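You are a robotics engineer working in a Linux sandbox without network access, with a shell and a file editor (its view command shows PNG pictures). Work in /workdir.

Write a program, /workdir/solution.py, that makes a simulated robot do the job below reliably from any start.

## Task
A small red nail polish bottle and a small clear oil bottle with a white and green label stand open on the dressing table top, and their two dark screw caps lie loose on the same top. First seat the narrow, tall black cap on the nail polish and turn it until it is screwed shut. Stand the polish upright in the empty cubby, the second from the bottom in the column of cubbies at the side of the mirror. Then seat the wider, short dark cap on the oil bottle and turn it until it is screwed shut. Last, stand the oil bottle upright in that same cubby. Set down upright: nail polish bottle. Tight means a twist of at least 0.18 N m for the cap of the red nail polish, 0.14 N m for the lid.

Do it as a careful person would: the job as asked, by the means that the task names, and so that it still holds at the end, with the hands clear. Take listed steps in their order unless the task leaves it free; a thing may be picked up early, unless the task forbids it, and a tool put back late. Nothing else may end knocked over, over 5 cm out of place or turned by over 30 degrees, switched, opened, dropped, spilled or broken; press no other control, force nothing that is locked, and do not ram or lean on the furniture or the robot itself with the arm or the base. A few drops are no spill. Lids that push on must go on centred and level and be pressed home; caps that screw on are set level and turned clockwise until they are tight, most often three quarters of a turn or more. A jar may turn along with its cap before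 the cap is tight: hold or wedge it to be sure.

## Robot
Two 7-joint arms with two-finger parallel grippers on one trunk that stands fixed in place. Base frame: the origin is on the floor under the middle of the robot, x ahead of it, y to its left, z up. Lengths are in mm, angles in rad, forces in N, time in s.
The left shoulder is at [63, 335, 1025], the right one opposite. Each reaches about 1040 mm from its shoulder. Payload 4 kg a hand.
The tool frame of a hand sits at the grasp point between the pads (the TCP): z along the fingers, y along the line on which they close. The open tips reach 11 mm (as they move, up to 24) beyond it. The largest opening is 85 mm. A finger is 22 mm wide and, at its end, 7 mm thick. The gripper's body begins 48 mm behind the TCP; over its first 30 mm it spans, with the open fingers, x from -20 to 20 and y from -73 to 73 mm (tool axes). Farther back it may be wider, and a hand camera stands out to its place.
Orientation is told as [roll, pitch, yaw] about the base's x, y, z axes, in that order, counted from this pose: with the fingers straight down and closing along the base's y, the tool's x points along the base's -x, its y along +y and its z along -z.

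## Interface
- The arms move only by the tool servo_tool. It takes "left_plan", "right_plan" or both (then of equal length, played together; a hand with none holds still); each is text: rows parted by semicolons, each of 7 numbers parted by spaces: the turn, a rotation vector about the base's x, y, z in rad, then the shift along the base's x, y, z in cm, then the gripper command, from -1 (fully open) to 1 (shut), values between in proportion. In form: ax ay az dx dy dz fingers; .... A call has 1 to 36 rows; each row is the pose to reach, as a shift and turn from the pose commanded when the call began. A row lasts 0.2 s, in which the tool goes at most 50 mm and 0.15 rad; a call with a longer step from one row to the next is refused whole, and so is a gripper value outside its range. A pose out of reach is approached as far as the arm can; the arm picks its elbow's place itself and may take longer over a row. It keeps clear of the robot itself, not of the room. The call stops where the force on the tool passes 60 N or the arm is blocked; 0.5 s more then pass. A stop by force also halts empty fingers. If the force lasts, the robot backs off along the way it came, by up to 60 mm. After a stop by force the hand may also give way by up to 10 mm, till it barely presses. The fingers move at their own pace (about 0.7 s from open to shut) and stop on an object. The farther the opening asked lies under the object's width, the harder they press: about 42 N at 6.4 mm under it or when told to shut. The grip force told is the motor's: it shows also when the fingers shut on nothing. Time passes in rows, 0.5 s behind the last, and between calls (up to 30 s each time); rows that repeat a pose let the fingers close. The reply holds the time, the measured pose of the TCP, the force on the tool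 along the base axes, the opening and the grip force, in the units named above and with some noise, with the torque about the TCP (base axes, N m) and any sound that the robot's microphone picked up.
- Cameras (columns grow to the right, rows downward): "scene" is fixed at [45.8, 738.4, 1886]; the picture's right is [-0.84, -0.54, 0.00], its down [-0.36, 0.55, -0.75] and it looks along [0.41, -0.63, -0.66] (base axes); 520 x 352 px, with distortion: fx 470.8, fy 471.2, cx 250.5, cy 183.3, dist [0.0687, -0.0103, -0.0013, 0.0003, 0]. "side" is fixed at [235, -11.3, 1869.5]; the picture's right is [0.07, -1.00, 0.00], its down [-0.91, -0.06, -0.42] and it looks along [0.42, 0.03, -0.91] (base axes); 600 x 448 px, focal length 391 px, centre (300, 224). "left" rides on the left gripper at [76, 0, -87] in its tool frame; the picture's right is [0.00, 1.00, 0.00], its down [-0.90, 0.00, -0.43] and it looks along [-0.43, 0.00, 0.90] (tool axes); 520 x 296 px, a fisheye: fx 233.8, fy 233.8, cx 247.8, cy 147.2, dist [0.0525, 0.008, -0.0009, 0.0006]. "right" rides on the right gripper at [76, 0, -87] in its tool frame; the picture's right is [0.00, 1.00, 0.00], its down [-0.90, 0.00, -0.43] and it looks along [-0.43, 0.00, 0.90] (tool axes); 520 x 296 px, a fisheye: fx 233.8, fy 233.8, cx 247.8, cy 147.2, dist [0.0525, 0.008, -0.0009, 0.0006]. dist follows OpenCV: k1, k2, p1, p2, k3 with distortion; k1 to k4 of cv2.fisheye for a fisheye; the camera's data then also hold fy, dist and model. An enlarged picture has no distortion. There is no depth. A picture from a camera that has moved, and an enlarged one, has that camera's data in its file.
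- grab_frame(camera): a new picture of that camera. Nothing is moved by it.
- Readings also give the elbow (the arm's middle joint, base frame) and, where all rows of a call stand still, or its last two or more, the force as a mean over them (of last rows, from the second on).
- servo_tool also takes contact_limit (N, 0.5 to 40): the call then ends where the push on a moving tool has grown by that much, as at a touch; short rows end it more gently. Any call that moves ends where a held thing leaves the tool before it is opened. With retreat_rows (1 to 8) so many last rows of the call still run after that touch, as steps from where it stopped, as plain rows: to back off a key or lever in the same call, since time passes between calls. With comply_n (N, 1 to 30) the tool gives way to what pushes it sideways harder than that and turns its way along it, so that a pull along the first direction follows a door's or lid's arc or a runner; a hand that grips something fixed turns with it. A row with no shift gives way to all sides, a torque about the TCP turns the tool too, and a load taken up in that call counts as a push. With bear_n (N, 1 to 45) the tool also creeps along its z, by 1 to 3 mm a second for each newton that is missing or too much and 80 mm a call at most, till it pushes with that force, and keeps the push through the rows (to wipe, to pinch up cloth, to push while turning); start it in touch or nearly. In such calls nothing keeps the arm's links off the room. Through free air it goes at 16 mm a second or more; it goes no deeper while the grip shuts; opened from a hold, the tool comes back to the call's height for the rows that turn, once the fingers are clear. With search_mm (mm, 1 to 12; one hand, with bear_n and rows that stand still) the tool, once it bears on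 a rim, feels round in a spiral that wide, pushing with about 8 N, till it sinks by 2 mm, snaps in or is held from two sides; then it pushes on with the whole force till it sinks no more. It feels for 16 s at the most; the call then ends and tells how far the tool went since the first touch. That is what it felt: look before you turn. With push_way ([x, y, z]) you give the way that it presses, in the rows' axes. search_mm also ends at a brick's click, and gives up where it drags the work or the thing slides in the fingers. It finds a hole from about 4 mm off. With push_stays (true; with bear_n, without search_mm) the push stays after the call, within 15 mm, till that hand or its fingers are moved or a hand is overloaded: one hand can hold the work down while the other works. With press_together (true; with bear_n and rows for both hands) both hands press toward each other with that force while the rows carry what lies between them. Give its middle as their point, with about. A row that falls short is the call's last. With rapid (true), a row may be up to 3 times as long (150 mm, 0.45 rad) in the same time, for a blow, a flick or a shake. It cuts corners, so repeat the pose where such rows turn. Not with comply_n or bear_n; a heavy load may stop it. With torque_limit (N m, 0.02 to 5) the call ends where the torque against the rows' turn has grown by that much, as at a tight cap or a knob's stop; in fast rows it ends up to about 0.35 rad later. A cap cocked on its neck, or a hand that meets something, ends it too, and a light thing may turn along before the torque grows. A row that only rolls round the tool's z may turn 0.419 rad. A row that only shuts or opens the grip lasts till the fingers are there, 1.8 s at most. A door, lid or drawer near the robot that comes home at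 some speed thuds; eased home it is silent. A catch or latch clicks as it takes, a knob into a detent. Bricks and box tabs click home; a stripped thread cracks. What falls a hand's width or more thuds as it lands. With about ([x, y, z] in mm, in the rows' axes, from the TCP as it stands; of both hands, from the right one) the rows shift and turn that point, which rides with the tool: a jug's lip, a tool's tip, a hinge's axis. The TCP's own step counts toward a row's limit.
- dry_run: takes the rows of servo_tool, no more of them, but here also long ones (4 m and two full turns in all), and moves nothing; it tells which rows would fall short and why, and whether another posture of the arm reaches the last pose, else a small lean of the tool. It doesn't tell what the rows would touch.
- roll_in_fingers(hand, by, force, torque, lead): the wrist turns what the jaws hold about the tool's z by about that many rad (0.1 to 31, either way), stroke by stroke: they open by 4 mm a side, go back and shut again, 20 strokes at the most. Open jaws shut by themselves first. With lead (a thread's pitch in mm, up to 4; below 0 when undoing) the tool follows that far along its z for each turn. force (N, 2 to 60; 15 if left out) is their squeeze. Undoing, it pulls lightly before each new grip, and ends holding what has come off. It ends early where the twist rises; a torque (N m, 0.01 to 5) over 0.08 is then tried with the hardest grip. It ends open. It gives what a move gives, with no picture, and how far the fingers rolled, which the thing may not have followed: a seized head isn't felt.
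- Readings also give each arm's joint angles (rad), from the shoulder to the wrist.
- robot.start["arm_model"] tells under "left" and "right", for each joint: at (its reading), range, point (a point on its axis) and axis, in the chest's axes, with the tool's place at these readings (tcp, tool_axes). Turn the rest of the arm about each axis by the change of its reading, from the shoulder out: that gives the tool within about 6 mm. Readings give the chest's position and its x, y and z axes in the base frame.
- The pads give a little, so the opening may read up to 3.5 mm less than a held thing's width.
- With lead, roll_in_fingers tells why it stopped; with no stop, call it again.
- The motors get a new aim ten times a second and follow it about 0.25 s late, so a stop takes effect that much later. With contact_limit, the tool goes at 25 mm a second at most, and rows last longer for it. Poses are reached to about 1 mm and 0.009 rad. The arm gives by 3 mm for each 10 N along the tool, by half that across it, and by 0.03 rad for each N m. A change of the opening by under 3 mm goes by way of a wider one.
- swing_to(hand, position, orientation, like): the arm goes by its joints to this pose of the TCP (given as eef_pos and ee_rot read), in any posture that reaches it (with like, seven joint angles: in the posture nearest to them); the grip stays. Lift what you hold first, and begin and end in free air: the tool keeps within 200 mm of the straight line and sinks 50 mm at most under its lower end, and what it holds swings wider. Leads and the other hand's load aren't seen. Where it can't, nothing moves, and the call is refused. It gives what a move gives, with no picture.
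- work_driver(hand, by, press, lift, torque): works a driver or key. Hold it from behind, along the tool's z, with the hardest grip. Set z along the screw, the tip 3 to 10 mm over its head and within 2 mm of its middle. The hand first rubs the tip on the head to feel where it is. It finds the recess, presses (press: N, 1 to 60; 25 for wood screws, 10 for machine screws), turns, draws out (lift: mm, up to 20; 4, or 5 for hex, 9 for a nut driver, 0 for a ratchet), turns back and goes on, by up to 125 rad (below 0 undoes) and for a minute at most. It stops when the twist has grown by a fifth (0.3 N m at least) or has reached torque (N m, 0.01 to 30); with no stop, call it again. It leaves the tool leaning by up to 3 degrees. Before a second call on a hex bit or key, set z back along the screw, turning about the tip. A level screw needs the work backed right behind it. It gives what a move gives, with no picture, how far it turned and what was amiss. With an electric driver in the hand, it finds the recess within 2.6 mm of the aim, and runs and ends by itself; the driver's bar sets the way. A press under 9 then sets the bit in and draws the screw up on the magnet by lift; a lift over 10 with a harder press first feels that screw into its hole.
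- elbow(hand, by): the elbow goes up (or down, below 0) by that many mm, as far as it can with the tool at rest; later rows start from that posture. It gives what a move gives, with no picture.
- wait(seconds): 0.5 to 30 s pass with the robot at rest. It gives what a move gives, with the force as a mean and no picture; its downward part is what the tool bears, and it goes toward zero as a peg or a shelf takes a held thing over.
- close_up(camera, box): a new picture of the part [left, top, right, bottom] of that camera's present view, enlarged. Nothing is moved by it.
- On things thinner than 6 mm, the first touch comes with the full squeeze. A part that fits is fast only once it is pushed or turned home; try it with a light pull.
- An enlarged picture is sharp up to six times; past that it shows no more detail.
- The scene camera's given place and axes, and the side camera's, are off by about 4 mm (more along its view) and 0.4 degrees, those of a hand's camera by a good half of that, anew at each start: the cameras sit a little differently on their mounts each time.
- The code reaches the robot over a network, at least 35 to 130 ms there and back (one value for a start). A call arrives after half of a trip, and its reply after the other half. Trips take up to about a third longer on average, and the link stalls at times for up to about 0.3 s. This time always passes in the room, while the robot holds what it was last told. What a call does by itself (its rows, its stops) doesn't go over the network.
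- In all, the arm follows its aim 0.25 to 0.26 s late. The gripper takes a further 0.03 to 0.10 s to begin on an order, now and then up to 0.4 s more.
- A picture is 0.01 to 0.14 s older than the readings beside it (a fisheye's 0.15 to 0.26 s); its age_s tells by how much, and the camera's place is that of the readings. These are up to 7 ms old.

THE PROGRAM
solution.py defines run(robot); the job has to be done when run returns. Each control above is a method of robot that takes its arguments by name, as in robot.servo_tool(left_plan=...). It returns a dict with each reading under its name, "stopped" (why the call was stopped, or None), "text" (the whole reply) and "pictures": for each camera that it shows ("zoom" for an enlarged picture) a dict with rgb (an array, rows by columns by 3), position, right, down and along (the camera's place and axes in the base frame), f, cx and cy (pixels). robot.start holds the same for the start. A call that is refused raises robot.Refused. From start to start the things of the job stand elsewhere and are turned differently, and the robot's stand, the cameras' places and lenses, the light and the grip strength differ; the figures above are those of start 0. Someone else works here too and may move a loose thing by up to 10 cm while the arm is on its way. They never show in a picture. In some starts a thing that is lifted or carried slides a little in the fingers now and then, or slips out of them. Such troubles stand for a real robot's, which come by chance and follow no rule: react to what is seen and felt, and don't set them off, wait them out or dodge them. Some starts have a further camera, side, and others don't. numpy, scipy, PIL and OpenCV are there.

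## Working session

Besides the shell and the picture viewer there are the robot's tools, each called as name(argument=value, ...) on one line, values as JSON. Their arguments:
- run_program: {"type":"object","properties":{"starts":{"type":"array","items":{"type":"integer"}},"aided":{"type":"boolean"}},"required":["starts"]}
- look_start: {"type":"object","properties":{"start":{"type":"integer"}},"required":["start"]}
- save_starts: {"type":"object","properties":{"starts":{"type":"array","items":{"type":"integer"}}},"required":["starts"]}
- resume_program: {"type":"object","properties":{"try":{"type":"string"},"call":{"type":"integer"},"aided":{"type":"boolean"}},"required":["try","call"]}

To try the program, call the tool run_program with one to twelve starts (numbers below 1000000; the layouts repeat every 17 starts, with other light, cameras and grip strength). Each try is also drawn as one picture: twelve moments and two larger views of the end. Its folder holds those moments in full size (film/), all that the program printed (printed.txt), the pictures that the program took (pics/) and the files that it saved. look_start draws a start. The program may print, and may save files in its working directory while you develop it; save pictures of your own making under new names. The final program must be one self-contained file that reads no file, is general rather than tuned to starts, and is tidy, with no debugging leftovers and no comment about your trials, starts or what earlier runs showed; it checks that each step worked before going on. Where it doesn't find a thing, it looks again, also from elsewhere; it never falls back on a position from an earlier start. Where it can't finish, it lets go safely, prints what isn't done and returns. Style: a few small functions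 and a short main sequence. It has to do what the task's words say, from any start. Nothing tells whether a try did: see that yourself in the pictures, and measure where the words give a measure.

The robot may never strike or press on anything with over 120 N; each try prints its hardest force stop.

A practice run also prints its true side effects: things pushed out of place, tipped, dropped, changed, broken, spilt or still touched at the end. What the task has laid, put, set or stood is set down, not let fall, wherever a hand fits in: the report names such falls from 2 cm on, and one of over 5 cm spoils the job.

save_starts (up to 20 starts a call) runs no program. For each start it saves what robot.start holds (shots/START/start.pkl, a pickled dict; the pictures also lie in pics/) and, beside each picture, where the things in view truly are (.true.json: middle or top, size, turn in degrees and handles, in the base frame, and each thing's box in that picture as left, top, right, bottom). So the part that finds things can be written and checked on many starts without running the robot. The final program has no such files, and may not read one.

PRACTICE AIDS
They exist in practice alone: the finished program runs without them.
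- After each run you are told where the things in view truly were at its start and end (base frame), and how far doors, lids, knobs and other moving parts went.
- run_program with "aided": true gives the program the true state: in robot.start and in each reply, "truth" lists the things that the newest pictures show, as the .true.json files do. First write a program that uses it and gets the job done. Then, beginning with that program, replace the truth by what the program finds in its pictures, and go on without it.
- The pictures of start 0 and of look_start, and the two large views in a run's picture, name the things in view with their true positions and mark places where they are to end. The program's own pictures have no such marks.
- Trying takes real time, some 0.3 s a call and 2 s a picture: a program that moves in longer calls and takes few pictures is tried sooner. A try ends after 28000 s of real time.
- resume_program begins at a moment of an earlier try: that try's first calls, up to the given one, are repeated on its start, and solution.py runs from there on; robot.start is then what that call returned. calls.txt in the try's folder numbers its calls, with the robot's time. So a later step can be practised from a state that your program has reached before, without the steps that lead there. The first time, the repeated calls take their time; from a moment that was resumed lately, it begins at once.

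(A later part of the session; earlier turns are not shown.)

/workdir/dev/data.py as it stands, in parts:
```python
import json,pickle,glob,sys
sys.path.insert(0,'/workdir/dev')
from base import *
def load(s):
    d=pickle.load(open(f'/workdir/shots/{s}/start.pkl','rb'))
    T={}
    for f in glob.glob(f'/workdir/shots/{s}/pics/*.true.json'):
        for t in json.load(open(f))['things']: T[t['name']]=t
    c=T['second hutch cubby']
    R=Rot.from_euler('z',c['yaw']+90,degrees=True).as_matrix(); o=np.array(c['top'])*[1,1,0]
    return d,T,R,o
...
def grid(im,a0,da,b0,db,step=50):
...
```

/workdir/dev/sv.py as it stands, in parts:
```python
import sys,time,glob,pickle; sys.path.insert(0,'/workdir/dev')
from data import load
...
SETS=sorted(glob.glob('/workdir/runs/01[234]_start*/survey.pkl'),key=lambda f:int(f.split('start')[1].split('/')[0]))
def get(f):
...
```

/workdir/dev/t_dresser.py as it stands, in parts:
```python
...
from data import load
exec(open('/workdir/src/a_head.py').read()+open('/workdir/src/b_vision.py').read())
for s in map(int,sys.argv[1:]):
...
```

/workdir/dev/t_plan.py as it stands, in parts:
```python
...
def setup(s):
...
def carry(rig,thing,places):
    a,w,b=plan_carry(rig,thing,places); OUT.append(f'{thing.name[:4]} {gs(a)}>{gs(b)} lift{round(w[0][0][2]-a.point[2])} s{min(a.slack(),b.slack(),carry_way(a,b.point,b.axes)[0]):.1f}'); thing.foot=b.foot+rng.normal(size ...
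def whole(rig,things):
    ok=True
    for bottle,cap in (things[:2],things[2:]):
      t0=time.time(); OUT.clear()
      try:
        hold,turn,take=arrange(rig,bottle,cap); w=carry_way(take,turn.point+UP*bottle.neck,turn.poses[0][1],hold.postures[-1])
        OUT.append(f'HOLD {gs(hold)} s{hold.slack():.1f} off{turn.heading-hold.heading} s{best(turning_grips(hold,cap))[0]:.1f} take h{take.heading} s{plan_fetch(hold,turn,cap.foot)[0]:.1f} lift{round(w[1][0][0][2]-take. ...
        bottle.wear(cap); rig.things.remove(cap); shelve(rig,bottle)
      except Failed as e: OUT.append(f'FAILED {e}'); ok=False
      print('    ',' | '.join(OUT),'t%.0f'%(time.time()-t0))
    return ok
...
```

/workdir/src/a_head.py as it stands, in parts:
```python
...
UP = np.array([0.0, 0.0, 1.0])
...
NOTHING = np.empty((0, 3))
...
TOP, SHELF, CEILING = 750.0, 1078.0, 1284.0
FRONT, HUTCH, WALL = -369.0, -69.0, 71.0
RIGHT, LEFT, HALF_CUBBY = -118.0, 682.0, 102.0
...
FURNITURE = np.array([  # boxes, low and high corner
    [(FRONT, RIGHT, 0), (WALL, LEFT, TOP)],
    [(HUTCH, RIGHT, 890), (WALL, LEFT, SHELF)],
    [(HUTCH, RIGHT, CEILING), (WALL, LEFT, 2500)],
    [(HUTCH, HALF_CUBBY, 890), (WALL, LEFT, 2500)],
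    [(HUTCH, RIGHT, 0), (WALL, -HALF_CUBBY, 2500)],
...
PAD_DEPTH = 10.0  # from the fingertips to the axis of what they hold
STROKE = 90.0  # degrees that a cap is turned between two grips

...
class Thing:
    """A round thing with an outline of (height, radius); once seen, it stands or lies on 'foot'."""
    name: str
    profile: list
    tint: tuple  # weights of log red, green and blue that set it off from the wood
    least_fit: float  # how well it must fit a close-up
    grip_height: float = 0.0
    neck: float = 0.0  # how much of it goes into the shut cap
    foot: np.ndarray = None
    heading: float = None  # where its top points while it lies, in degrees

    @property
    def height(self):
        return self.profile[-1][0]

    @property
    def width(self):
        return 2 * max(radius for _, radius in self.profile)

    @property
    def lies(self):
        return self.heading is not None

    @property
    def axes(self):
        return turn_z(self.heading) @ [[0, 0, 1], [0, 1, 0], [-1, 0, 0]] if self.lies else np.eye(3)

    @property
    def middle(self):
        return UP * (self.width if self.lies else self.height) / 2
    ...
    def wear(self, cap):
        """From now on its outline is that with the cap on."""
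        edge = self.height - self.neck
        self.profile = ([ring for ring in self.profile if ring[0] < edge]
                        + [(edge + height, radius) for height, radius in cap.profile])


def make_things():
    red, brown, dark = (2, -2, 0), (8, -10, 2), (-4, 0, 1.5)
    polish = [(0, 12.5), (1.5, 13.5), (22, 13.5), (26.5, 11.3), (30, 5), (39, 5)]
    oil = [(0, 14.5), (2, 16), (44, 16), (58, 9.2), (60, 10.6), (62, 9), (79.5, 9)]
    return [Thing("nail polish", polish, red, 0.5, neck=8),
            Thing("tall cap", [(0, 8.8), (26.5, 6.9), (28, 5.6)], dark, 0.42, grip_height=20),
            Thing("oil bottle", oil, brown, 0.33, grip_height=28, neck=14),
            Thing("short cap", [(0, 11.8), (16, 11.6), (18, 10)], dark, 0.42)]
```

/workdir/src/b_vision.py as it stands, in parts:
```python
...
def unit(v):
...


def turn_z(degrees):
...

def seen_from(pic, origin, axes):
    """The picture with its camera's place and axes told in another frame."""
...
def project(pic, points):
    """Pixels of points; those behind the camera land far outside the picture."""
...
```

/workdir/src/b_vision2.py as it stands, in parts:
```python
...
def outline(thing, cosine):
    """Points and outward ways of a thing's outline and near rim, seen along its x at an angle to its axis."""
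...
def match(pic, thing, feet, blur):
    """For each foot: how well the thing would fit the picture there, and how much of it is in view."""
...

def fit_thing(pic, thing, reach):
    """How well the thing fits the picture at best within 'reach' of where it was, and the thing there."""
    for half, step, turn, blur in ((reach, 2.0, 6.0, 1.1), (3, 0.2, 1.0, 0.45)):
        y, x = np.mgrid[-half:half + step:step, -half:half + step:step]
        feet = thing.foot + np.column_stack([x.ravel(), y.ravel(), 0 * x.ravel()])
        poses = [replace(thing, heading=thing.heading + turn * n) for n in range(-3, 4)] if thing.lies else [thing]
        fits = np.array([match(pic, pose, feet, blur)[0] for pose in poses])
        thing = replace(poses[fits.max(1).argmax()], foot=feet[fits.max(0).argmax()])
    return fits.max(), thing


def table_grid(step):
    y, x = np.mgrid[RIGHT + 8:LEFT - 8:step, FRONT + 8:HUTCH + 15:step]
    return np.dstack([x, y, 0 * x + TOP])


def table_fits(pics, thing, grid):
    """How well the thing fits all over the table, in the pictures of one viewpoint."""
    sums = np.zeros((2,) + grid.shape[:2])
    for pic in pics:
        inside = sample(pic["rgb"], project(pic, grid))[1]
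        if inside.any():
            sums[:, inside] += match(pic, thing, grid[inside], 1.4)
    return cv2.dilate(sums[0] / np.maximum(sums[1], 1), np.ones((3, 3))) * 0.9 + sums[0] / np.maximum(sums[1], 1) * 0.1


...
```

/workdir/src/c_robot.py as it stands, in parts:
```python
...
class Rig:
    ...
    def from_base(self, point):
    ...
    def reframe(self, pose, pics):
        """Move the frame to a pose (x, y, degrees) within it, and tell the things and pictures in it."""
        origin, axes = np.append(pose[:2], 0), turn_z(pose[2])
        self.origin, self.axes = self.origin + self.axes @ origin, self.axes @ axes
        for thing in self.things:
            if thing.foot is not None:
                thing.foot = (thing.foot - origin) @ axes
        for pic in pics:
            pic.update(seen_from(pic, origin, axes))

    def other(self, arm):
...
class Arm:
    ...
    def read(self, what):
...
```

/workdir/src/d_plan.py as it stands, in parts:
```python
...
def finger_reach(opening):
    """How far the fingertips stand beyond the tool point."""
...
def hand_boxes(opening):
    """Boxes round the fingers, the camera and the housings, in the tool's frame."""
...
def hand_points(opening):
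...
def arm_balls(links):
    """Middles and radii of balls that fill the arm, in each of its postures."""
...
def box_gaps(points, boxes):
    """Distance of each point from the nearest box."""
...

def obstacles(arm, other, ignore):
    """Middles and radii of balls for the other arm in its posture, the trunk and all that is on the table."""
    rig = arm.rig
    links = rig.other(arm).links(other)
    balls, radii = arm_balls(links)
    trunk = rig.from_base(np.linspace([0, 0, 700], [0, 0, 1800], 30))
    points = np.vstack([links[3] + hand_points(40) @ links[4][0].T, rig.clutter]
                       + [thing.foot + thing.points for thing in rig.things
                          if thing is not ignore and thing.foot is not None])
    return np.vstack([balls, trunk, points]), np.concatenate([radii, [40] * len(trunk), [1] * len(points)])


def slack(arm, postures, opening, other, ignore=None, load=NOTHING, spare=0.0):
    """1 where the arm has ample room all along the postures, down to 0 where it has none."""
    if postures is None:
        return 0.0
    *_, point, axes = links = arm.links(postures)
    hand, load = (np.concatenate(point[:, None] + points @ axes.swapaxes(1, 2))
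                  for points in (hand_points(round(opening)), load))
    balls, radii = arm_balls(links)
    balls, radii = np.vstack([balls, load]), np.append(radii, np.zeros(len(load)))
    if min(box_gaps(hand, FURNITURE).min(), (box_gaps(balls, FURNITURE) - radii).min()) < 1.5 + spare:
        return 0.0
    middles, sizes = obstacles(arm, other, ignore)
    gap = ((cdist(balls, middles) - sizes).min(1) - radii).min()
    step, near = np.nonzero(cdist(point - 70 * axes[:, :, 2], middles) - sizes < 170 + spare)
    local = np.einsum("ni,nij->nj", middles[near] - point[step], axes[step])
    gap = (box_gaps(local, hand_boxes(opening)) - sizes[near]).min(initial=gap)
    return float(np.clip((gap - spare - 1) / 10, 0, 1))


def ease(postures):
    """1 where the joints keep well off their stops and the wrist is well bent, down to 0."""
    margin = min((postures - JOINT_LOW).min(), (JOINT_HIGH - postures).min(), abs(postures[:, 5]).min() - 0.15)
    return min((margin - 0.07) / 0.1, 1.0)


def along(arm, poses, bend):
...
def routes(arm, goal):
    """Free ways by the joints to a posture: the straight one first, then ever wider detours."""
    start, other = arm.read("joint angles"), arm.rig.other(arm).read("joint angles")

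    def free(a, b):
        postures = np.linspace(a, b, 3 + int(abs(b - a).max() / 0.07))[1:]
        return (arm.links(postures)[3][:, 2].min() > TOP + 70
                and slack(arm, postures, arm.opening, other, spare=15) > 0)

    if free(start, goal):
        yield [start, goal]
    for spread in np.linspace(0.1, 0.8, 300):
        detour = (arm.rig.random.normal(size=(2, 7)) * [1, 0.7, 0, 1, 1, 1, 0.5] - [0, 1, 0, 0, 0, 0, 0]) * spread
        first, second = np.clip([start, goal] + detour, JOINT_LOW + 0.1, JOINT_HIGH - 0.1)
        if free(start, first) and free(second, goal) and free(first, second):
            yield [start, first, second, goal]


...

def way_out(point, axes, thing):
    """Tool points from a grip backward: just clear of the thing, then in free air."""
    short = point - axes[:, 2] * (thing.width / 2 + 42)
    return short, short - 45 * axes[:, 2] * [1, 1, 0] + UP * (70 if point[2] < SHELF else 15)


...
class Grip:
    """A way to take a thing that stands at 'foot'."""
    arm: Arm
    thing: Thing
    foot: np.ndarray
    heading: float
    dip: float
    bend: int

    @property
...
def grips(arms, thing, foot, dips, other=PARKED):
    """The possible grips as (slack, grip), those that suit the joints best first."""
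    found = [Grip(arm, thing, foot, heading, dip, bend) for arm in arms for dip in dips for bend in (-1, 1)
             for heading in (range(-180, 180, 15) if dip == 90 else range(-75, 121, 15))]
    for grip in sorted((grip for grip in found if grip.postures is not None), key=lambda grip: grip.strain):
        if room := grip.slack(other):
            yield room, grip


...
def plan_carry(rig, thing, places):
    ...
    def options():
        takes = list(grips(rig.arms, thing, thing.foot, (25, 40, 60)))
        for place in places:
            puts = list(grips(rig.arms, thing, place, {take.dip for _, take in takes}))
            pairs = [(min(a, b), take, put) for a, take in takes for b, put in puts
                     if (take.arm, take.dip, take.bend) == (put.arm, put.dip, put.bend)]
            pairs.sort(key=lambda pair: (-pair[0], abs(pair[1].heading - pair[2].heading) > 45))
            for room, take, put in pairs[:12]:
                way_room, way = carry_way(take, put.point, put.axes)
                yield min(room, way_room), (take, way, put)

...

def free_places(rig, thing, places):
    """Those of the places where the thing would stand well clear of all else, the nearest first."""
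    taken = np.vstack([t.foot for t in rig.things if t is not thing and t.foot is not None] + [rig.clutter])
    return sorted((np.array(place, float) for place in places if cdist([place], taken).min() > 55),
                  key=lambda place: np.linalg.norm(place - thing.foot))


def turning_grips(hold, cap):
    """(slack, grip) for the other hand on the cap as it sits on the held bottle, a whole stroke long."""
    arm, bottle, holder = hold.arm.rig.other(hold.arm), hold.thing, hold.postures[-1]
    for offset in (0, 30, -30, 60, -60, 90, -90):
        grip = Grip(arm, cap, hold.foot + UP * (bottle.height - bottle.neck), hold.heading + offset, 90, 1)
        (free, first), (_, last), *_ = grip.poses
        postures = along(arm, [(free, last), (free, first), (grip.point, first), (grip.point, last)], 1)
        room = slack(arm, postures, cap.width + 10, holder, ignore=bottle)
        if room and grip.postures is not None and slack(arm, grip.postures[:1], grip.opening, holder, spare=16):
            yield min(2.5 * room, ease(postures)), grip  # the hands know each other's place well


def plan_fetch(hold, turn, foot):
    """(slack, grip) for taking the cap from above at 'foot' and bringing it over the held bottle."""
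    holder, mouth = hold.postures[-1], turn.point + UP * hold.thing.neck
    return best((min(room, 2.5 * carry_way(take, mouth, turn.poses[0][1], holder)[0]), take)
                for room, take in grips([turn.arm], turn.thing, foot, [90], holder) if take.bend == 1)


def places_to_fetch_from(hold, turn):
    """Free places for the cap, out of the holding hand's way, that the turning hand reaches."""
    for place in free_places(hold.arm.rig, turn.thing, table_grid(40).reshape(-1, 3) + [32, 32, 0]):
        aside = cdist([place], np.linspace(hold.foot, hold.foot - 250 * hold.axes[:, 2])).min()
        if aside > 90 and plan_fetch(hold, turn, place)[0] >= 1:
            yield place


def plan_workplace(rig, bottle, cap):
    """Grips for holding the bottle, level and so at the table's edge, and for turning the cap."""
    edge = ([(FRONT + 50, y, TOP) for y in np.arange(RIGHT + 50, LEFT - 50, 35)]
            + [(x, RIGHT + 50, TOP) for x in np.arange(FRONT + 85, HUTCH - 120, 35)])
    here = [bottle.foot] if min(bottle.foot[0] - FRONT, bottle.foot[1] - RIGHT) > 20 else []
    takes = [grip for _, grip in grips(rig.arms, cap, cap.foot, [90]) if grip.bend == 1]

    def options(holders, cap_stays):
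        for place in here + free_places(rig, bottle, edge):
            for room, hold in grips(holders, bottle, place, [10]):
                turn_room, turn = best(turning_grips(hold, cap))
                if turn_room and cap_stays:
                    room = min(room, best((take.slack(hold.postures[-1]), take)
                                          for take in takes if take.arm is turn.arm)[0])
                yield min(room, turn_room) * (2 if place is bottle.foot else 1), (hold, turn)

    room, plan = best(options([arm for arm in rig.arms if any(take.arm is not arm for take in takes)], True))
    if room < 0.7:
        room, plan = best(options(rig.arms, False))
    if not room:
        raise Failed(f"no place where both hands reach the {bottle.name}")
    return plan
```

```bash
cd /workdir && cat > /tmp/a.py <<'E'
import sys; sys.path.insert(0,'/workdir/dev')
from sv import *
import json
for f in sorted(glob.glob('/workdir/runs/017_start[027]/look*.pkl')):
    P,name,prof,old,foot,fit,T=pickle.load(open(f,'rb')); t=[t for t in make_things() if t.name==name][0]; t.profile=prof; t.foot=old
    f2,t2=fit_thing(P,t,8)
    if abs(f2-fit)>.03 or np.linalg.norm(t2.foot-foot)>.7: print(f[-22:],name,round(fit,2),round(f2,2),(foot-old).round(1),(t2.foot-old).round(1))
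d,T,R,o=load(13)
def pic(n):
    b=f'/workdir/runs/016_start13/pics/{n:03d}_zoom'; P={k:np.array(v) if isinstance(v,list) else v for k,v in json.load(open(b+'.json')).items()}; P['rgb']=cv2.imread(b+'.png')[...,::-1].copy(); return seen_from(P,o,R)
views=[[pic(n+i) for i in range(3)] for n in (157,163,179,192)]
th=make_things(); t=th[0]; t.wear(th[1]); grid=table_grid(4.0)
t0=time.time(); H=[None]+list(range(0,360,15)); F=np.array([[table_fits(V,replace(t,heading=h),grid) for h in H] for V in views]); print(time.time()-t0)
for sel in ([0,1],[1,2],[2,3],[0,3],[0,1,2,3]):
    S=F[sel].mean(0); o_=np.argsort(-S.max((1,2)))
    print(sel,[(H[i],round(S[i].max(),2),grid.reshape(-1,3)[S[i].argmax()][:2].tolist()) for i in list(o_[:4])+[0]])
    far=np.linalg.norm(grid-[-261,173,750],axis=2)>60; print('   best elsewhere',(S*far).max().round(2))
ims=[]
S=F.mean(0); h=H[S.max((1,2)).argmax()]
for k in (16,21,24,25,26):
    P,name,prof,old,foot,fit,TT=pickle.load(open(f'/workdir/runs/016_start13/look{k}.pkl','rb'))
    f2,t2=fit_thing(P,replace(t,heading=h,foot=np.array([-261,173,750.])),16); print(k,round(fit,2),round(f2,2),t2.foot,t2.heading,TT)
    from fine import ov
    ims.append((P,t2))
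pickle.dump([(P,t2.__dict__) for P,t2 in ims],open('/tmp/l.pkl','wb'))
E
cat > dev/fine.py <<'E'
import sys; sys.path.insert(0,'/workdir/dev')
from sv import *
def ov(P,t,size=380):
    m=t.foot+t.middle; ray=m-P['position']; a=t.axes[:,2]; s=unit(np.cross(a,ray)); F=np.array([np.cross(s,a),s,a])
    px=project(P,m+outline(t,-unit(ray)@a)[0]@F)
    im=(255*(P['rgb']/255.)**.55).astype(np.uint8); c=px.mean(0); r=np.ptp(px,axis=0).max()*.75
    k=size/(2*r); im=cv2.warpAffine(im,np.array([[k,0,size/2-k*c[0]],[0,k,size/2-k*c[1]]]),(size,size),flags=cv2.INTER_CUBIC)
    for u,v in (px-c)*k+size/2: cv2.circle(im,(int(round(u)),int(round(v))),1,(0,255,255),-1)
    return im
E
python3 /tmp/a.py; python3 - <<'E'
import sys; sys.path.insert(0,'/workdir/dev')
from fine import *
cv2.imwrite('/tmp/m.png',np.hstack([ov(P,Thing(**d),280) for P,d in pickle.load(open('/tmp/l.pkl','rb'))])[...,::-1])
E
```

```text
/017_start0/look01.pkl tall cap 0.78 0.72 [ 0.4 -0.4  0. ] [ 0.4 -0.4  0. ]
/017_start0/look02.pkl oil bottle 0.43 0.38 [0. 0. 0.] [0.  0.2 0. ]
/017_start0/look06.pkl nail polish 0.65 0.66 [-0.2 -4.6  0. ] [-0.2 -3.8  0. ]
/017_start0/look07.pkl nail polish 0.7 0.73 [-3.2  6.6  0. ] [-3.2  6.4  0. ]
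/017_start0/look12.pkl nail polish 0.73 0.73 [0.8 0.4 0. ] [1.6 1.  0. ]
/017_start0/look14.pkl oil bottle 0.51 0.54 [-2.4 -2.4  0. ] [-2.2 -2.2  0. ]
/017_start0/look17.pkl oil bottle 0.53 0.47 [-4.  4.  0.] [-3.8  3.8  0. ]
/017_start2/look11.pkl tall cap 0.65 0.65 [1.8 2.2 0. ] [1.2 2.6 0. ]
/017_start2/look12.pkl tall cap 0.64 0.49 [-2.2  1.6  0. ] [ 8.4 -3.2  0. ]
/017_start2/look16.pkl oil bottle 0.61 0.59 [-1.  -4.2  0. ] [-1. -5.  0.]
/017_start2/look20.pkl nail polish 0.65 0.68 [1.6 3.4 0. ] [0.4 3.4 0. ]
/017_start2/look28.pkl oil bottle 0.61 0.65 [2.6 2.  0. ] [2.6 1.2 0. ]
/017_start2/look29.pkl oil bottle 0.54 0.56 [ 0.  -0.8  0. ] [0.4 0.6 0. ]
/017_start2/look32.pkl oil bottle 0.49 0.53 [2.4 1.4 0. ] [0.2 0.2 0. ]
/017_start2/look39.pkl oil bottle 0.59 0.62 [ 1.6 -0.8  0. ] [0.2 0.  0. ]
/017_start2/look42.pkl oil bottle 0.5 0.51 [0.8 0.4 0. ] [-0.4 -0.2  0. ]
/017_start2/look43.pkl oil bottle 0.55 0.56 [-1.  -0.6  0. ] [ 1.2 -1.4  0. ]
/017_start7/look05.pkl nail polish 0.83 0.87 [-1.  -0.4  0. ] [ 0.4 -0.2  0. ]
/017_start7/look08.pkl nail polish 0.85 0.88 [-0.2  0.   0. ] [-0.2 -0.2  0. ]
/017_start7/look09.pkl nail polish 0.6 0.6 [-0.8  0.2  0. ] [-2.  -0.4  0. ]
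/017_start7/look16.pkl nail polish 0.67 0.71 [0.6 1.  0. ] [-0.4  0.4  0. ]
/017_start7/look18.pkl oil bottle 0.58 0.62 [-0.6  0.   0. ] [0.2 0.8 0. ]
/017_start7/look19.pkl oil bottle 0.46 0.49 [3.  0.6 0. ] [2.2 3.  0. ]
/017_start7/look26.pkl oil bottle 0.68 0.65 [ 5.2 -1.6  0. ] [ 3.6 -1.2  0. ]
29.54816460609436
[0, 1] [(60, np.float64(0.58), [-257.0, 182.0]), (45, np.float64(0.5), [-257.0, 174.0]), (240, np.float64(0.47), [-277.0, 150.0]), (255, np.float64(0.45), [-273.0, 146.0]), (None, np.float64(0.36), [-265.0, 162.0])]
   best elsewhere 0.38
[1, 2] [(60, np.float64(0.57), [-257.0, 178.0]), (45, np.float64(0.48), [-253.0, 174.0]), (75, np.float64(0.47), [-261.0, 182.0]), (255, np.float64(0.43), [-65.0, 298.0]), (None, np.float64(0.36), [-265.0, 162.0])]
   best elsewhere 0.43
[2, 3] [(60, np.float64(0.57), [-257.0, 170.0]), (45, np.float64(0.49), [-253.0, 170.0]), (75, np.float64(0.45), [-261.0, 174.0]), (None, np.float64(0.44), [-265.0, 158.0]), (None, np.float64(0.44), [-265.0, 158.0])]
   best elsewhere 0.41
[0, 3] [(60, np.float64(0.58), [-261.0, 174.0]), (45, np.float64(0.51), [-257.0, 170.0]), (225, np.float64(0.48), [-281.0, 146.0]), (240, np.float64(0.48), [-277.0, 142.0]), (None, np.float64(0.45), [-269.0, 158.0])]
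   best elsewhere 0.45
[0, 1, 2, 3] [(60, np.float64(0.55), [-257.0, 178.0]), (45, np.float64(0.48), [-253.0, 170.0]), (240, np.float64(0.44), [-277.0, 146.0]), (75, np.float64(0.43), [-261.0, 178.0]), (None, np.float64(0.39), [-265.0, 158.0])]
   best elsewhere 0.36
16 0.27 0.51 [-254.2  184.2  750. ] 54.0 [(array([-261.58529939,  173.0597582 ,  762.        ]), 97)]
21 0.34 0.74 [-255.4  183.8  750. ] 59.0 [(array([-261.58529939,  173.0597582 ,  762.        ]), 97)]
24 0.46 0.61 [-256.6  176.   750. ] 52.0 [(array([-261.58529939,  173.0597582 ,  762.        ]), 97)]
25 0.55 0.66 [-255.6  180.8  750. ] 54.0 [(array([-261.58529939,  173.0597582 ,  762.        ]), 97)]
26 0.54 0.61 [-255.8  181.   750. ] 54.0 [(array([-261.58529939,  173.0597582 ,  762.        ]), 97)]
```

View /tmp/m.png

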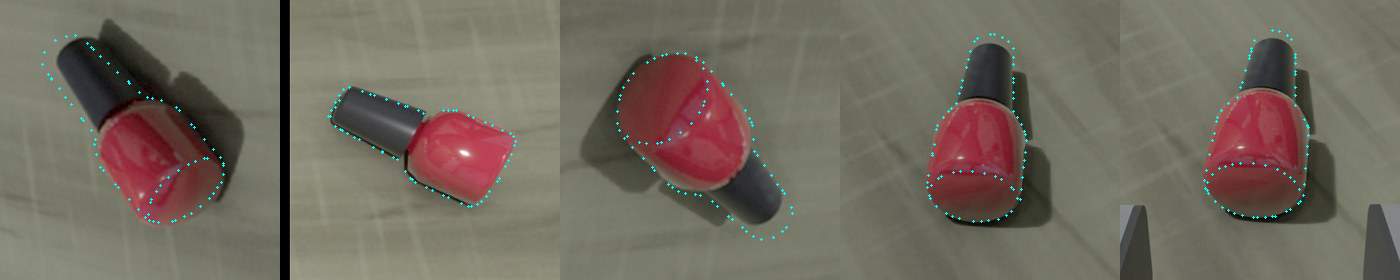

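```bash
cd /workdir && cat > /tmp/a.py <<'E'
import sys; sys.path.insert(0,'/workdir/dev')
from sv import *
L=[]
for f in sorted(glob.glob('/workdir/runs/017_start*/look*.pkl')):
    P,name,prof,old,foot,fit,T=pickle.load(open(f,'rb')); t=[t for t in make_things() if t.name==name][0]; t.profile=prof; t.foot=old
    L.append((f[-20:],P,t,foot,T))
def fit(P,t,stages):
    foot=t.foot
    for half,step,blurs in stages:
        y,x=np.mgrid[-half:half+step/2:step,-half:half+step/2:step]; feet=foot+np.column_stack([x.ravel(),y.ravel(),0*x.ravel()])
        s=np.mean([match(P,t,feet,b)[0] for b in blurs],0); foot=feet[s.argmax()]
    return s.max(),foot
V={'two':[(12,2,[1.1]),(3,.2,[.45])],'one':[(12,.7,[.6]),(1,.2,[.45])],'one6':[(12,.7,[.6]),(1,.2,[.6])],'sum':[(12,.8,[.5,1.0]),(1,.2,[.4,.8])],'b.8':[(12,1,[.8]),(1.4,.2,[.7])]}
R={k:[fit(P,t,st) for _,P,t,_,_ in L] for k,st in V.items()}
med=np.median([[r[1] for r in R[k]] for k in V],0)
for k in V:
    line=k
    for n in ('nail polish','tall cap','oil bottle','short cap'):
        idx=[i for i,l in enumerate(L) if l[2].name==n]; e=np.array([np.hypot(*(R[k][i][1]-L[i][4][0][0])[:2]) for i in idx if L[i][4]]); fits=np.sort([R[k][i][0] for i in idx])
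        line+=f' | {n[:5]} rms {np.sqrt((e**2).mean()):.2f} max {e.max():.1f} fit {fits[0]:.2f} {np.median(fits):.2f}'
    d=np.linalg.norm(np.array([r[1] for r in R[k]])-med,axis=1)
    print(line,[(L[i][0][5:-4],round(d[i],1)) for i in np.where(d>2.2)[0]])
E
time python3 /tmp/a.py
```

```text
two | nail  rms 3.11 max 8.2 fit 0.57 0.79 | tall  rms 3.02 max 10.7 fit 0.49 0.70 | oil b rms 3.50 max 9.7 fit 0.38 0.60 | short rms 2.94 max 5.2 fit 0.59 0.70 [('art1/look11', np.float64(2.4)), ('art2/look12', np.float64(10.5)), ('art2/look33', np.float64(8.2))]
one | nail  rms 3.09 max 7.6 fit 0.56 0.79 | tall  rms 2.50 max 4.5 fit 0.57 0.70 | oil b rms 3.38 max 8.9 fit 0.35 0.60 | short rms 2.92 max 4.8 fit 0.54 0.70 []
one6 | nail  rms 3.12 max 7.7 fit 0.58 0.82 | tall  rms 2.58 max 4.7 fit 0.59 0.71 | oil b rms 3.39 max 8.9 fit 0.40 0.64 | short rms 3.00 max 4.8 fit 0.61 0.71 []
sum | nail  rms 3.13 max 7.8 fit 0.57 0.80 | tall  rms 2.51 max 4.3 fit 0.58 0.71 | oil b rms 3.35 max 8.0 fit 0.42 0.62 | short rms 3.00 max 4.7 fit 0.59 0.70 [('art1/look26', np.float64(2.6)), ('art3/look25', np.float64(2.2))]
b.8 | nail  rms 3.17 max 7.3 fit 0.64 0.82 | tall  rms 2.56 max 4.3 fit 0.62 0.73 | oil b rms 3.31 max 8.7 fit 0.42 0.64 | short rms 3.05 max 4.9 fit 0.64 0.72 [('art1/look25', np.float64(3.4)), ('art6/look13', np.float64(2.6)), ('art6/look23', np.float64(7.7))]
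real	1m26.811s
user	1m15.232s
sys	0m11.802s
```

```bash
cd /workdir && python3 - <<'E'
s=open('src/b_vision2.py').read()
old=s[s.index('def fit_thing('):s.index('def table_fits')]
new='''def fit_thing(pic, thing, reach):
    """How well the thing fits the picture at best within 'reach' of where it was, and the thing there."""
    feet = thing.foot + level_grid((-reach, reach), (-reach, reach), 0, 0.4).reshape(-1, 3)
    poses = [replace(thing, heading=thing.heading + turn) for turn in range(-15, 16, 3)] if thing.lies else [thing]
    fits = np.array([match(pic, pose, feet, 0.6)[0] for pose in poses])
    return fits.max(), replace(poses[fits.max(1).argmax()], foot=feet[fits.max(0).argmax()])


def level_grid(xs, ys, z, step):
    x, y = np.meshgrid(np.arange(*xs, step), np.arange(*ys, step))
    return np.dstack([x, y, 0 * x + z])


def table_grid(step):
    return level_grid((FRONT + 8, HUTCH + 15), (RIGHT + 8, LEFT - 8), TOP, step)


'''
s=s.replace(old,new).replace('def table_fits','def grid_fits').replace('fits all over the table, in','fits all over a grid, in')
open('src/b_vision2.py','w').write(s)

s=open('src/a_head.py').read()
s=s.replace('''    neck: float = 0.0  # how much of it goes into the shut cap
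''','''    seat: float = 0.0  # the height of its cap's lower edge when shut
''').replace('''    heading: float = None  # where its top points while it lies, in degrees
''','''    heading: float = None  # where its top points while it lies, in degrees
    may_lie: bool = False
''')
s=s.replace('''        edge = self.height - self.neck
        self.profile = ([ring for ring in self.profile if ring[0] < edge]
                        + [(edge + height, radius) for height, radius in cap.profile])''','''        self.profile = ([ring for ring in self.profile if ring[0] < self.seat]
                        + [(self.seat + height, radius) for height, radius in cap.profile])''')
s=s.replace('neck=8','seat=31').replace('neck=14','seat=65.5').replace('grip_height=20','grip_height=23')
open('src/a_head.py','w').write(s)

s=open('src/c_robot.py').read()
s=s.replace('''                thing.foot = (thing.foot - origin) @ axes
''','''                thing.foot = (thing.foot - origin) @ axes
''')
open('src/c_robot.py','w').write(s)

s=open('src/d_plan.py').read()
old=s[s.index('def obstacles('):s.index('def ease(')]
new='''def obstacles(arm, other, ignore):
    """Balls, as middles and radii, for the trunk and the other arm in a posture, and for all on the table."""
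    rig = arm.rig
    links = rig.other(arm).links(other)
    balls, radii = arm_balls(links)
    hand = links[3] + hand_points(40) @ links[4][0].T
    trunk = rig.from_base(np.linspace([0, 0, 700], [0, 0, 1800], 30))
    loose = np.vstack([rig.clutter, -UP] + [thing.foot + thing.points for thing in rig.things
                                            if thing is not ignore and thing.foot is not None])
    return [(np.vstack([balls, trunk, hand]), np.concatenate([radii, [40] * len(trunk), [1] * len(hand)])),
            (loose, np.ones(len(loose)))]


def gaps(arm, postures, opening, other, ignore=None, load=NOTHING):
    """The least distance of the arm and its load from the furniture, the rest of the robot and loose things."""
    *_, point, axes = links = arm.links(postures)
    hand, load = (np.concatenate(point[:, None] + points @ axes.swapaxes(1, 2))
                  for points in (hand_points(round(opening)), load))
    balls, radii = arm_balls(links)
    balls, radii = np.vstack([balls, load]), np.append(radii, np.zeros(len(load)))
    yield min(box_gaps(hand, FURNITURE).min(), (box_gaps(balls, FURNITURE) - radii).min())
    for middles, sizes in obstacles(arm, other, ignore):
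        gap = ((cdist(balls, middles) - sizes).min(1) - radii).min()
        step, near = np.nonzero(cdist(point - 70 * axes[:, :, 2], middles) - sizes < 200)
        local = np.einsum("ni,nij->nj", middles[near] - point[step], axes[step])
        yield (box_gaps(local, hand_boxes(opening)) - sizes[near]).min(initial=gap)


def slack(arm, postures, opening, other, ignore=None, load=NOTHING, spare=0.0):
    """1 where the arm has ample room all along the postures, down to 0 where it has none."""
    distances = gaps(arm, postures, opening, other, ignore, load)
    if postures is None or next(distances) < 1.5 + spare:
        return 0.0
    return float(np.clip((min(distances) - spare - 1) / 10, 0, 1))


'''
s=s.replace(old,new)
old=s[s.index('    def free(a, b):'):s.index('    if free(start, goal):')]
new='''    least = np.minimum(list(gaps(arm, start, arm.opening, other)), 17) - 1

    def free(a, b):
        postures = np.linspace(a, b, 3 + int(abs(b - a).max() / 0.07))[1:]
        return (arm.links(postures)[3][:, 2].min() > TOP + 70
                and all(gap > limit for gap, limit in zip(gaps(arm, postures, arm.opening, other), least)))

'''
s=s.replace("\n\n"+old,"\n"+new)
old=s[s.index('    @property\n    def point(self):\n        dip'):s.index('    @property\n    def poses')]
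new='''    @property
    def point(self):
        thing = self.thing
        if self.dip > 90:
            ahead = max(thing.grip_height, pad_height(self.dip - 90)) - thing.height / 2
            pads = turn_z(self.heading) @ [ahead, 0, max(thing.width / 2, pad_height(self.dip))]
        else:
            pads = UP * max(thing.grip_height, pad_height(self.dip))
        return self.foot + pads - self.axes[:, 2] * (finger_reach(thing.width) - PAD_DEPTH)

'''
s=s.replace(old,new)
s=s.replace('''def way_out(''','''def pad_height(dip):
    """How low the pads can hold a thing with the fingertips clear of the table."""
    return 4 + PAD_DEPTH * np.sin(np.radians(dip)) + 11 * abs(np.cos(np.radians(dip)))


def way_out(''')
s=s.replace('''"""A way to take a thing that stands at 'foot'."""''','''"""A way to take a thing that stands at 'foot' or, with a dip over 90, lies there."""''')
s=s.replace('''             for heading in (range(-180, 180, 15) if dip == 90 else range(-75, 121, 15))]''','''             for heading in ([thing.heading] if dip > 90 else range(-180, 180, 15))]''')
s=s.replace('''        takes = list(grips(rig.arms, thing, thing.foot, (25, 40, 60)))
        for place in places:
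            puts = list(grips(rig.arms, thing, place, {take.dip for _, take in takes}))
            pairs = [(min(a, b), take, put) for a, take in takes for b, put in puts
                     if (take.arm, take.dip, take.bend) == (put.arm, put.dip, put.bend)]''','''        takes = list(grips(rig.arms, thing, thing.foot, [115] if thing.lies else [25, 40, 60]))
        for place in places if takes else []:
            puts = list(grips(rig.arms, thing, place, {take.dip % 90 for _, take in takes}))
            pairs = [(min(a, b), take, put) for a, take in takes for b, put in puts
                     if (take.arm, take.dip % 90, take.bend) == (put.arm, put.dip, put.bend)]''')
s=s.replace('UP * (bottle.height - bottle.neck)','UP * bottle.seat').replace('turn.point + UP * hold.thing.neck','turn.point + UP * (hold.thing.height - hold.thing.seat)')
old=s[s.index('def free_places'):s.index('def turning_grips')]
new='''def free_places(rig, thing):
    """Places on the table where the thing would stand well clear of all else, the nearest first."""
    places = level_grid((FRONT + 50, HUTCH - 40), (RIGHT + 50, LEFT - 50), TOP, 35).reshape(-1, 3)
    taken = np.vstack([t.foot for t in rig.things if t is not thing and t.foot is not None] + [rig.clutter, -UP])
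    return sorted(places[cdist(places, taken).min(1) > 55], key=lambda place: np.linalg.norm(place - thing.foot))


'''
s=s.replace(old,new)
s=s.replace('free_places(hold.arm.rig, turn.thing, table_grid(40).reshape(-1, 3) + [32, 32, 0])','free_places(hold.arm.rig, turn.thing)')
old=s[s.index('    """Grips for holding the bottle, level'):s.index('    here = [')]
s=s.replace(old,'    """Grips for holding the bottle, from the side, and for turning the cap."""\n')
s=s.replace('free_places(rig, bottle, edge)','free_places(rig, bottle)').replace('place, [10])','place, HOLD_DIPS)')
open('src/d_plan.py','w').write(s)
s=open('src/a_head.py').read()
s=s.replace('STROKE = 90.0','HOLD_DIPS = (10, 22)\nSTROKE = 90.0')
open('src/a_head.py','w').write(s)
s=open('dev/t_plan.py').read()
s=s.replace('turn.point+UP*bottle.neck','turn.point+UP*(bottle.height-bottle.seat)').replace("thing.foot=b.foot+","thing.heading=None; thing.foot=b.foot+")
open('dev/t_plan.py','w').write(s)
E
(python3 dev/t_plan.py 0 1 2 3 4 5 6 7 8 > /tmp/p1.txt 2>&1 &  python3 dev/t_plan.py 9 10 11 12 13 14 15 16 > /tmp/p2.txt 2>&1; wait); cat /tmp/p1.txt /tmp/p2.txt | sed 's/  */ /g'
```

```text
start 0
 HOLD r[-288 147]h15d10b-1 s1.0 off0 s1.0 take h-15 s1.0 lift54 | nail l[-288 147]h30d25b-1>l[-27 35]h15d25b-1 lift15 s1.0 t2
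 HOLD r[-344 247]h75d22b-1 s1.0 off0 s1.0 take h-45 s1.0 lift180 | oil r[-344 247]h30d25b-1>r[-37 -35]h-15d25b-1 lift15 s1.0 t3
start 1
 nail l[-176 278]h45d25b-1>l[-319 177]h60d25b-1 lift50 s1.0 | tall l[-299 241]h45d60b1>l[-284 72]h75d60b1 lift50 s1.0 | HOLD r[-316 179]h30d10b-1 s1.0 off0 s1.0 take h15 s1.0 lift54 | nail r[-316 179]h75d25b-1>r[-27 45]h30d25b-1 lift15 s1.0 t12
 oil l[-82 100]h15d25b-1>l[-214 -33]h-15d25b-1 lift15 s1.0 | HOLD l[-215 -34]h60d22b-1 s1.0 off0 s1.0 take h120 s1.0 lift94 | oil l[-215 -34]h-15d25b-1>l[-37 -35]h-15d25b-1 lift15 s1.0 t15
start 2
 nail l[-129 -2]h15d25b-1>l[-249 -68]h30d25b-1 lift15 s1.0 | HOLD r[-246 -69]h120d10b-1 s1.0 off0 s1.0 take h30 s1.0 lift54 | nail l[-246 -69]h30d25b-1>l[-27 45]h30d25b-1 lift15 s1.0 t7
 oil r[-146 162]h75d25b-1>r[-214 107]h90d25b-1 lift15 s1.0 | HOLD r[-216 106]h0d22b1 s1.0 off0 s1.0 take h-90 s1.0 lift94 | oil l[-216 106]h-15d25b-1>l[-27 -35]h-15d25b-1 lift15 s1.0 t7
start 3
 nail l[-214 213]h30d60b1>l[-319 177]h-15d60b1 lift15 s1.0 | tall l[-299 241]h45d60b1>l[-284 -68]h75d60b1 lift100 s1.0 | HOLD r[-318 177]h30d10b-1 s1.0 off0 s1.0 take h0 s1.0 lift89 | nail l[-318 177]h0d25b-1>l[-27 45]h30d25b-1 lift15 s1.0 t9
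 oil r[-274 90]h60d25b-1>r[-284 107]h60d25b-1 lift15 s1.0 | HOLD r[-281 109]h15d22b-1 s1.0 off0 s1.0 take h-45 s1.0 lift94 | oil l[-281 109]h-15d25b-1>l[-27 -35]h-15d25b-1 lift15 s1.0 t5
start 4
 nail l[-132 248]h30d25b-1>l[-319 177]h75d25b-1 lift15 s1.0 | HOLD r[-315 180]h30d10b-1 s1.0 off0 s1.0 take h30 s1.0 lift54 | nail r[-315 180]h75d25b-1>r[-27 45]h30d25b-1 lift15 s1.0 t12
 HOLD l[-163 -63]h60d10b-1 s1.0 off60 s1.0 take h75 s1.0 lift94 | oil l[-163 -63]h30d25b-1>l[-37 -35]h-15d25b-1 lift15 s1.0 t6
start 5
 HOLD r[-290 201]h75d22b-1 s1.0 off0 s0.4 take h75 s1.0 lift54 | nail r[-290 201]h75d25b-1>r[-27 45]h30d25b-1 lift15 s1.0 t43
 oil l[-286 -58]h-75d25b-1>l[-214 37]h-75d25b-1 lift15 s1.0 | HOLD l[-215 35]h-75d22b-1 s1.0 off0 s1.0 take h45 s1.0 lift130 | oil l[-215 35]h-15d25b-1>l[-37 -25]h-15d25b-1 lift15 s1.0 t10
start 6
 nail r[-270 74]h120d60b1>r[-319 -68]h135d60b1 lift50 s1.0 | HOLD r[-316 -65]h120d10b-1 s1.0 off0 s1.0 take h30 s1.0 lift89 | nail r[-316 -65]h0d25b-1>r[-27 45]h30d25b-1 lift15 s1.0 t9
 HOLD r[-339 60]h45d22b-1 s1.0 off0 s1.0 take h-15 s0.9 lift94 | oil l[-339 60]h-45d25b-1>l[-37 -35]h-15d25b-1 lift15 s1.0 t6
start 7
 nail r[-93 99]h45d25b-1>r[-319 72]h30d25b-1 lift50 s1.0 | HOLD r[-322 71]h30d10b-1 s1.0 off0 s1.0 take h30 s1.0 lift139 | nail r[-322 71]h30d25b-1>r[-27 45]h30d25b-1 lift15 s1.0 t10
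 HOLD r[-324 140]h45d10b-1 s1.0 off0 s1.0 take h-15 s1.0 lift94 | oil r[-324 140]h45d25b-1>r[-27 -15]h0d25b-1 lift15 s1.0 t2
start 8
 nail l[-244 138]h0d25b-1>l[-284 142]h-15d25b-1 lift15 s1.0 | HOLD l[-287 143]h0d10b-1 s1.0 off0 s1.0 take h30 s1.0 lift54 | nail r[-287 143]h-30d25b-1>r[-27 -45]h-30d25b-1 lift15 s1.0 t5
 HOLD l[-255 247]h-15d22b-1 s1.0 off0 s1.0 take h-75 s0.0 lift94 | oil r[-255 247]h-15d25b-1>r[-37 15]h0d25b-1 lift100 s1.0 t52
start 9
 nail r[-282 146]h-45d60b1>r[-284 -68]h-90d60b1 lift50 s1.0 | HOLD r[-284 -68]h90d10b-1 s1.0 off-30 s1.0 take h-30 s1.0 lift54 | nail r[-284 -68]h90d25b-1>r[-27 -45]h-30d25b-1 lift100 s1.0 t31
 HOLD l[-214 126]h-75d22b-1 s1.0 off0 s1.0 take h30 s1.0 lift94 | oil l[-214 126]h15d25b-1>l[-27 35]h15d25b-1 lift15 s1.0 t2
start 10
 nail l[-175 313]h60d25b-1>l[-319 142]h60d25b-1 lift50 s1.0 | tall l[-299 241]h15d25b-1>l[-319 247]h15d25b-1 lift15 s1.0 | HOLD r[-322 141]h30d10b-1 s1.0 off0 s1.0 take h45 s1.0 lift54 | nail r[-322 141]h60d25b-1>r[-27 45]h30d25b-1 lift15 s1.0 t12
 HOLD r[-344 -57]h135d22b-1 s1.0 off0 s0.9 take h75 s1.0 lift94 | oil l[-344 -57]h-45d25b-1>l[-37 -35]h-15d25b-1 lift15 s1.0 t6
start 11
 HOLD r[-320 294]h15d10b-1 s1.0 off0 s1.0 take h-45 s0.6 lift54 | nail r[-320 294]h15d25b-1>r[-27 -45]h-30d25b-1 lift15 s1.0 t3
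 HOLD l[-318 86]h15d10b-1 s1.0 off0 s1.0 take h-15 s1.0 lift94 | oil l[-318 86]h0d25b-1>l[-37 15]h0d25b-1 lift15 s1.0 t3
start 12
 tall r[-299 241]h90d25b-1>r[-249 107]h45d25b-1 lift15 s1.0 | HOLD l[-233 -35]h90d10b-1 s1.0 off0 s1.0 take h90 s1.0 lift54 | nail l[-233 -35]h90d25b-1>l[-27 45]h30d25b-1 lift15 s1.0 t24
 oil r[-140 249]h60d25b-1>r[-214 247]h90d25b-1 lift15 s1.0 | HOLD r[-213 247]h30d22b-1 s1.0 off0 s1.0 take h15 s1.0 lift180 | oil l[-213 247]h-15d25b-1>l[-37 -35]h-15d25b-1 lift15 s1.0 t10
start 13
 nail r[-213 122]h90d25b-1>r[-319 107]h45d25b-1 lift50 s1.0 | HOLD r[-316 104]h30d10b-1 s1.0 off0 s1.0 take h30 s1.0 lift54 | nail r[-316 104]h45d25b-1>r[-27 45]h30d25b-1 lift15 s1.0 t13
 HOLD r[-307 -65]h0d22b-1 s1.0 off0 s1.0 take h45 s1.0 lift94 | oil l[-307 -65]h-60d25b-1>l[-27 -35]h-15d25b-1 lift15 s1.0 t2
start 14
 HOLD r[-332 319]h45d10b-1 s1.0 off0 s1.0 take h-15 s0.6 lift54 | nail l[-332 319]h0d25b-1>l[-27 45]h30d25b-1 lift15 s1.0 t2
 HOLD r[-312 134]h45d22b-1 s1.0 off0 s1.0 take h-30 s1.0 lift94 | oil r[-312 134]h45d25b-1>r[-27 -15]h0d25b-1 lift15 s1.0 t2
start 15
 tall l[-299 241]h15d25b-1>l[-284 -68]h45d25b-1 lift100 s1.0 | HOLD r[-288 146]h15d10b-1 s1.0 off0 s1.0 take h0 s1.0 lift54 | nail r[-288 146]h60d25b-1>r[-27 45]h30d25b-1 lift15 s1.0 t4
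 oil l[-231 259]h30d25b-1>l[-319 177]h60d25b-1 lift15 s1.0 | HOLD r[-320 175]h60d22b-1 s1.0 off0 s1.0 take h-30 s1.0 lift180 | oil l[-320 175]h0d25b-1>l[-37 -25]h-15d25b-1 lift15 s1.0 t13
start 16
 HOLD r[-334 -9]h0d10b-1 s0.8 off0 s1.0 take h30 s1.0 lift89 | nail r[-334 -9]h15d25b-1>r[-27 45]h30d25b-1 lift15 s1.0 t1
 HOLD l[-296 49]h-30d22b-1 s1.0 off0 s1.0 take h105 s0.6 lift130 | oil r[-296 49]h30d25b-1>r[-27 -15]h0d25b-1 lift15 s1.0 t2
```

```bash
cd /workdir && cat > /tmp/a.py <<'E'
import sys; sys.path.insert(0,'/workdir/dev')
import t_plan
from t_plan import *
rig,things=setup(11)
for t in things: t.foot=None
b,c=things[:2]
def dense(op): return [np.array(list(itertools.product(*(np.linspace(a,b,2+int(abs(b-a)/2.5)) for a,b in zip(*box))))) for box in hand_boxes(op)]
for b,c in (things[:2],things[2:]):
  for dip in (10,22,25):
    p=np.array([-230,150,TOP]); g=Grip(rig.arms[1],b,p,30,dip,-1); t=Grip(rig.arms[0],c,p+UP*b.seat,30,90,1)
    res={}
    for i,pts in enumerate(dense(b.width)):
        W=g.point+pts@g.axes.T
        for a in range(-45,46,15):
            loc=(W-t.point)@(turn_z(a)@t.axes)
            for j,box in enumerate(hand_boxes(c.width+10)):
                d=box_gaps(loc,box[None]).min(); res[i%3 if i<6 else i,j%3 if j<6 else j]=min(res.get((i%3 if i<6 else i,j%3 if j<6 else j),99),d)
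    print(b.name,dip,[(k,round(float(v),1)) for k,v in sorted(res.items(),key=lambda e:e[1])[:5]])
E
python3 /tmp/a.py; ls runs/00[5-9]*/*.png | head -40 | tr '\n' ' '
```

```text
nail polish 10 [((1, 0), 9.2), ((0, 0), 12.2), ((2, 0), 27.3), ((7, 2), 30.0), ((8, 2), 37.6)]
nail polish 22 [((1, 0), 1.5), ((0, 0), 5.2), ((8, 6), 8.7), ((7, 2), 13.3), ((7, 6), 15.3)]
nail polish 25 [((1, 0), 0.1), ((8, 6), 1.6), ((0, 0), 3.7), ((7, 2), 8.9), ((7, 6), 9.6)]
oil bottle 10 [((1, 0), 22.8), ((0, 0), 26.3), ((2, 0), 29.1), ((7, 2), 30.2), ((8, 2), 37.1)]
oil bottle 22 [((7, 2), 13.1), ((1, 0), 14.7), ((8, 2), 18.0), ((8, 6), 18.4), ((2, 0), 18.6)]
oil bottle 25 [((7, 2), 8.6), ((1, 0), 12.5), ((8, 6), 12.5), ((8, 2), 13.0), ((2, 0), 16.2)]
runs/005_start11/c_hand.png runs/005_start11/c_hover.png runs/005_start11/c_pre.png runs/005_start11/film.png runs/005_start11/h_hover.png runs/005_start11/h_pre.png runs/005_start11/lw.png runs/005_start11/rw.png runs/005_start11/side.png runs/006_start11/film.png runs/006_start11/h_open.png runs/006_start11/h_roll0.png runs/006_start11/h_roll1.png runs/006_start11/h_touch.png runs/006_start11/h_turn.png runs/007_start11/film.png runs/008_start11/film.png runs/009_start11/film.png 
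```

```bash
cd /workdir && cat > /tmp/a.py <<'E'
import sys; sys.path.insert(0,'/workdir/dev')
from sv import *
grid=table_grid(4.0); H=[None]+list(range(0,360,15))
for f in SETS[int(sys.argv[1])::4]:
    s,D,base,true,feet,R,o=get(f); line=f'{s}'
    for t,ft in zip(make_things(),feet):
        F=np.array([np.mean([grid_fits(V,replace(t,heading=h),grid) for V in true[:2]],0) for h in H]); near=np.linalg.norm(grid-ft,axis=2)<40
        line+=f' | {t.name[:4]} up {(F[0]*near).max():.2f} lie {(F[1:]*near).max():.2f} else {(F[1:]*~near).max():.2f}'
    print(line,flush=True)
E
(OMP_NUM_THREADS=1 timeout 560 python3 /tmp/a.py 0 & OMP_NUM_THREADS=1 timeout 560 python3 /tmp/a.py 1; wait)
```

```text
1 | nail up 0.76 lie 0.48 else 0.41 | tall up 0.71 lie 0.44 else 0.39 | oil  up 0.46 lie 0.18 else 0.35 | shor up 0.56 lie 0.52 else 0.37
0 | nail up 0.72 lie 0.51 else 0.38 | tall up 0.59 lie 0.41 else 0.33 | oil  up 0.40 lie 0.19 else 0.36 | shor up 0.51 lie 0.51 else 0.37
5 | nail up 0.74 lie 0.54 else 0.49 | tall up 0.63 lie 0.34 else 0.38 | oil  up 0.44 lie 0.24 else 0.46 | shor up 0.62 lie 0.50 else 0.36
4 | nail up 0.68 lie 0.49 else 0.49 | tall up 0.63 lie 0.44 else 0.43 | oil  up 0.36 lie 0.18 else 0.42 | shor up 0.51 lie 0.46 else 0.36
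9 | nail up 0.75 lie 0.53 else 0.44 | tall up 0.60 lie 0.37 else 0.39 | oil  up 0.45 lie 0.21 else 0.44 | shor up 0.61 lie 0.53 else 0.40
8 | nail up 0.75 lie 0.54 else 0.46 | tall up 0.70 lie 0.36 else 0.39 | oil  up 0.36 lie 0.23 else 0.47 | shor up 0.66 lie 0.59 else 0.38
13 | nail up 0.69 lie 0.48 else 0.46 | tall up 0.67 lie 0.40 else 0.38 | oil  up 0.46 lie 0.24 else 0.42 | shor up 0.57 lie 0.53 else 0.40
12 | nail up 0.71 lie 0.52 else 0.48 | tall up 0.65 lie 0.48 else 0.35 | oil  up 0.42 lie 0.19 else 0.40 | shor up 0.55 lie 0.49 else 0.39
17 | nail up 0.77 lie 0.52 else 0.45 | tall up 0.61 lie 0.35 else 0.41 | oil  up 0.38 lie 0.18 else 0.40 | shor up 0.58 lie 0.48 else 0.34
16 | nail up 0.74 lie 0.53 else 0.44 | tall up 0.69 lie 0.45 else 0.37 | oil  up 0.47 lie 0.21 else 0.40 | shor up 0.53 lie 0.46 else 0.35
```

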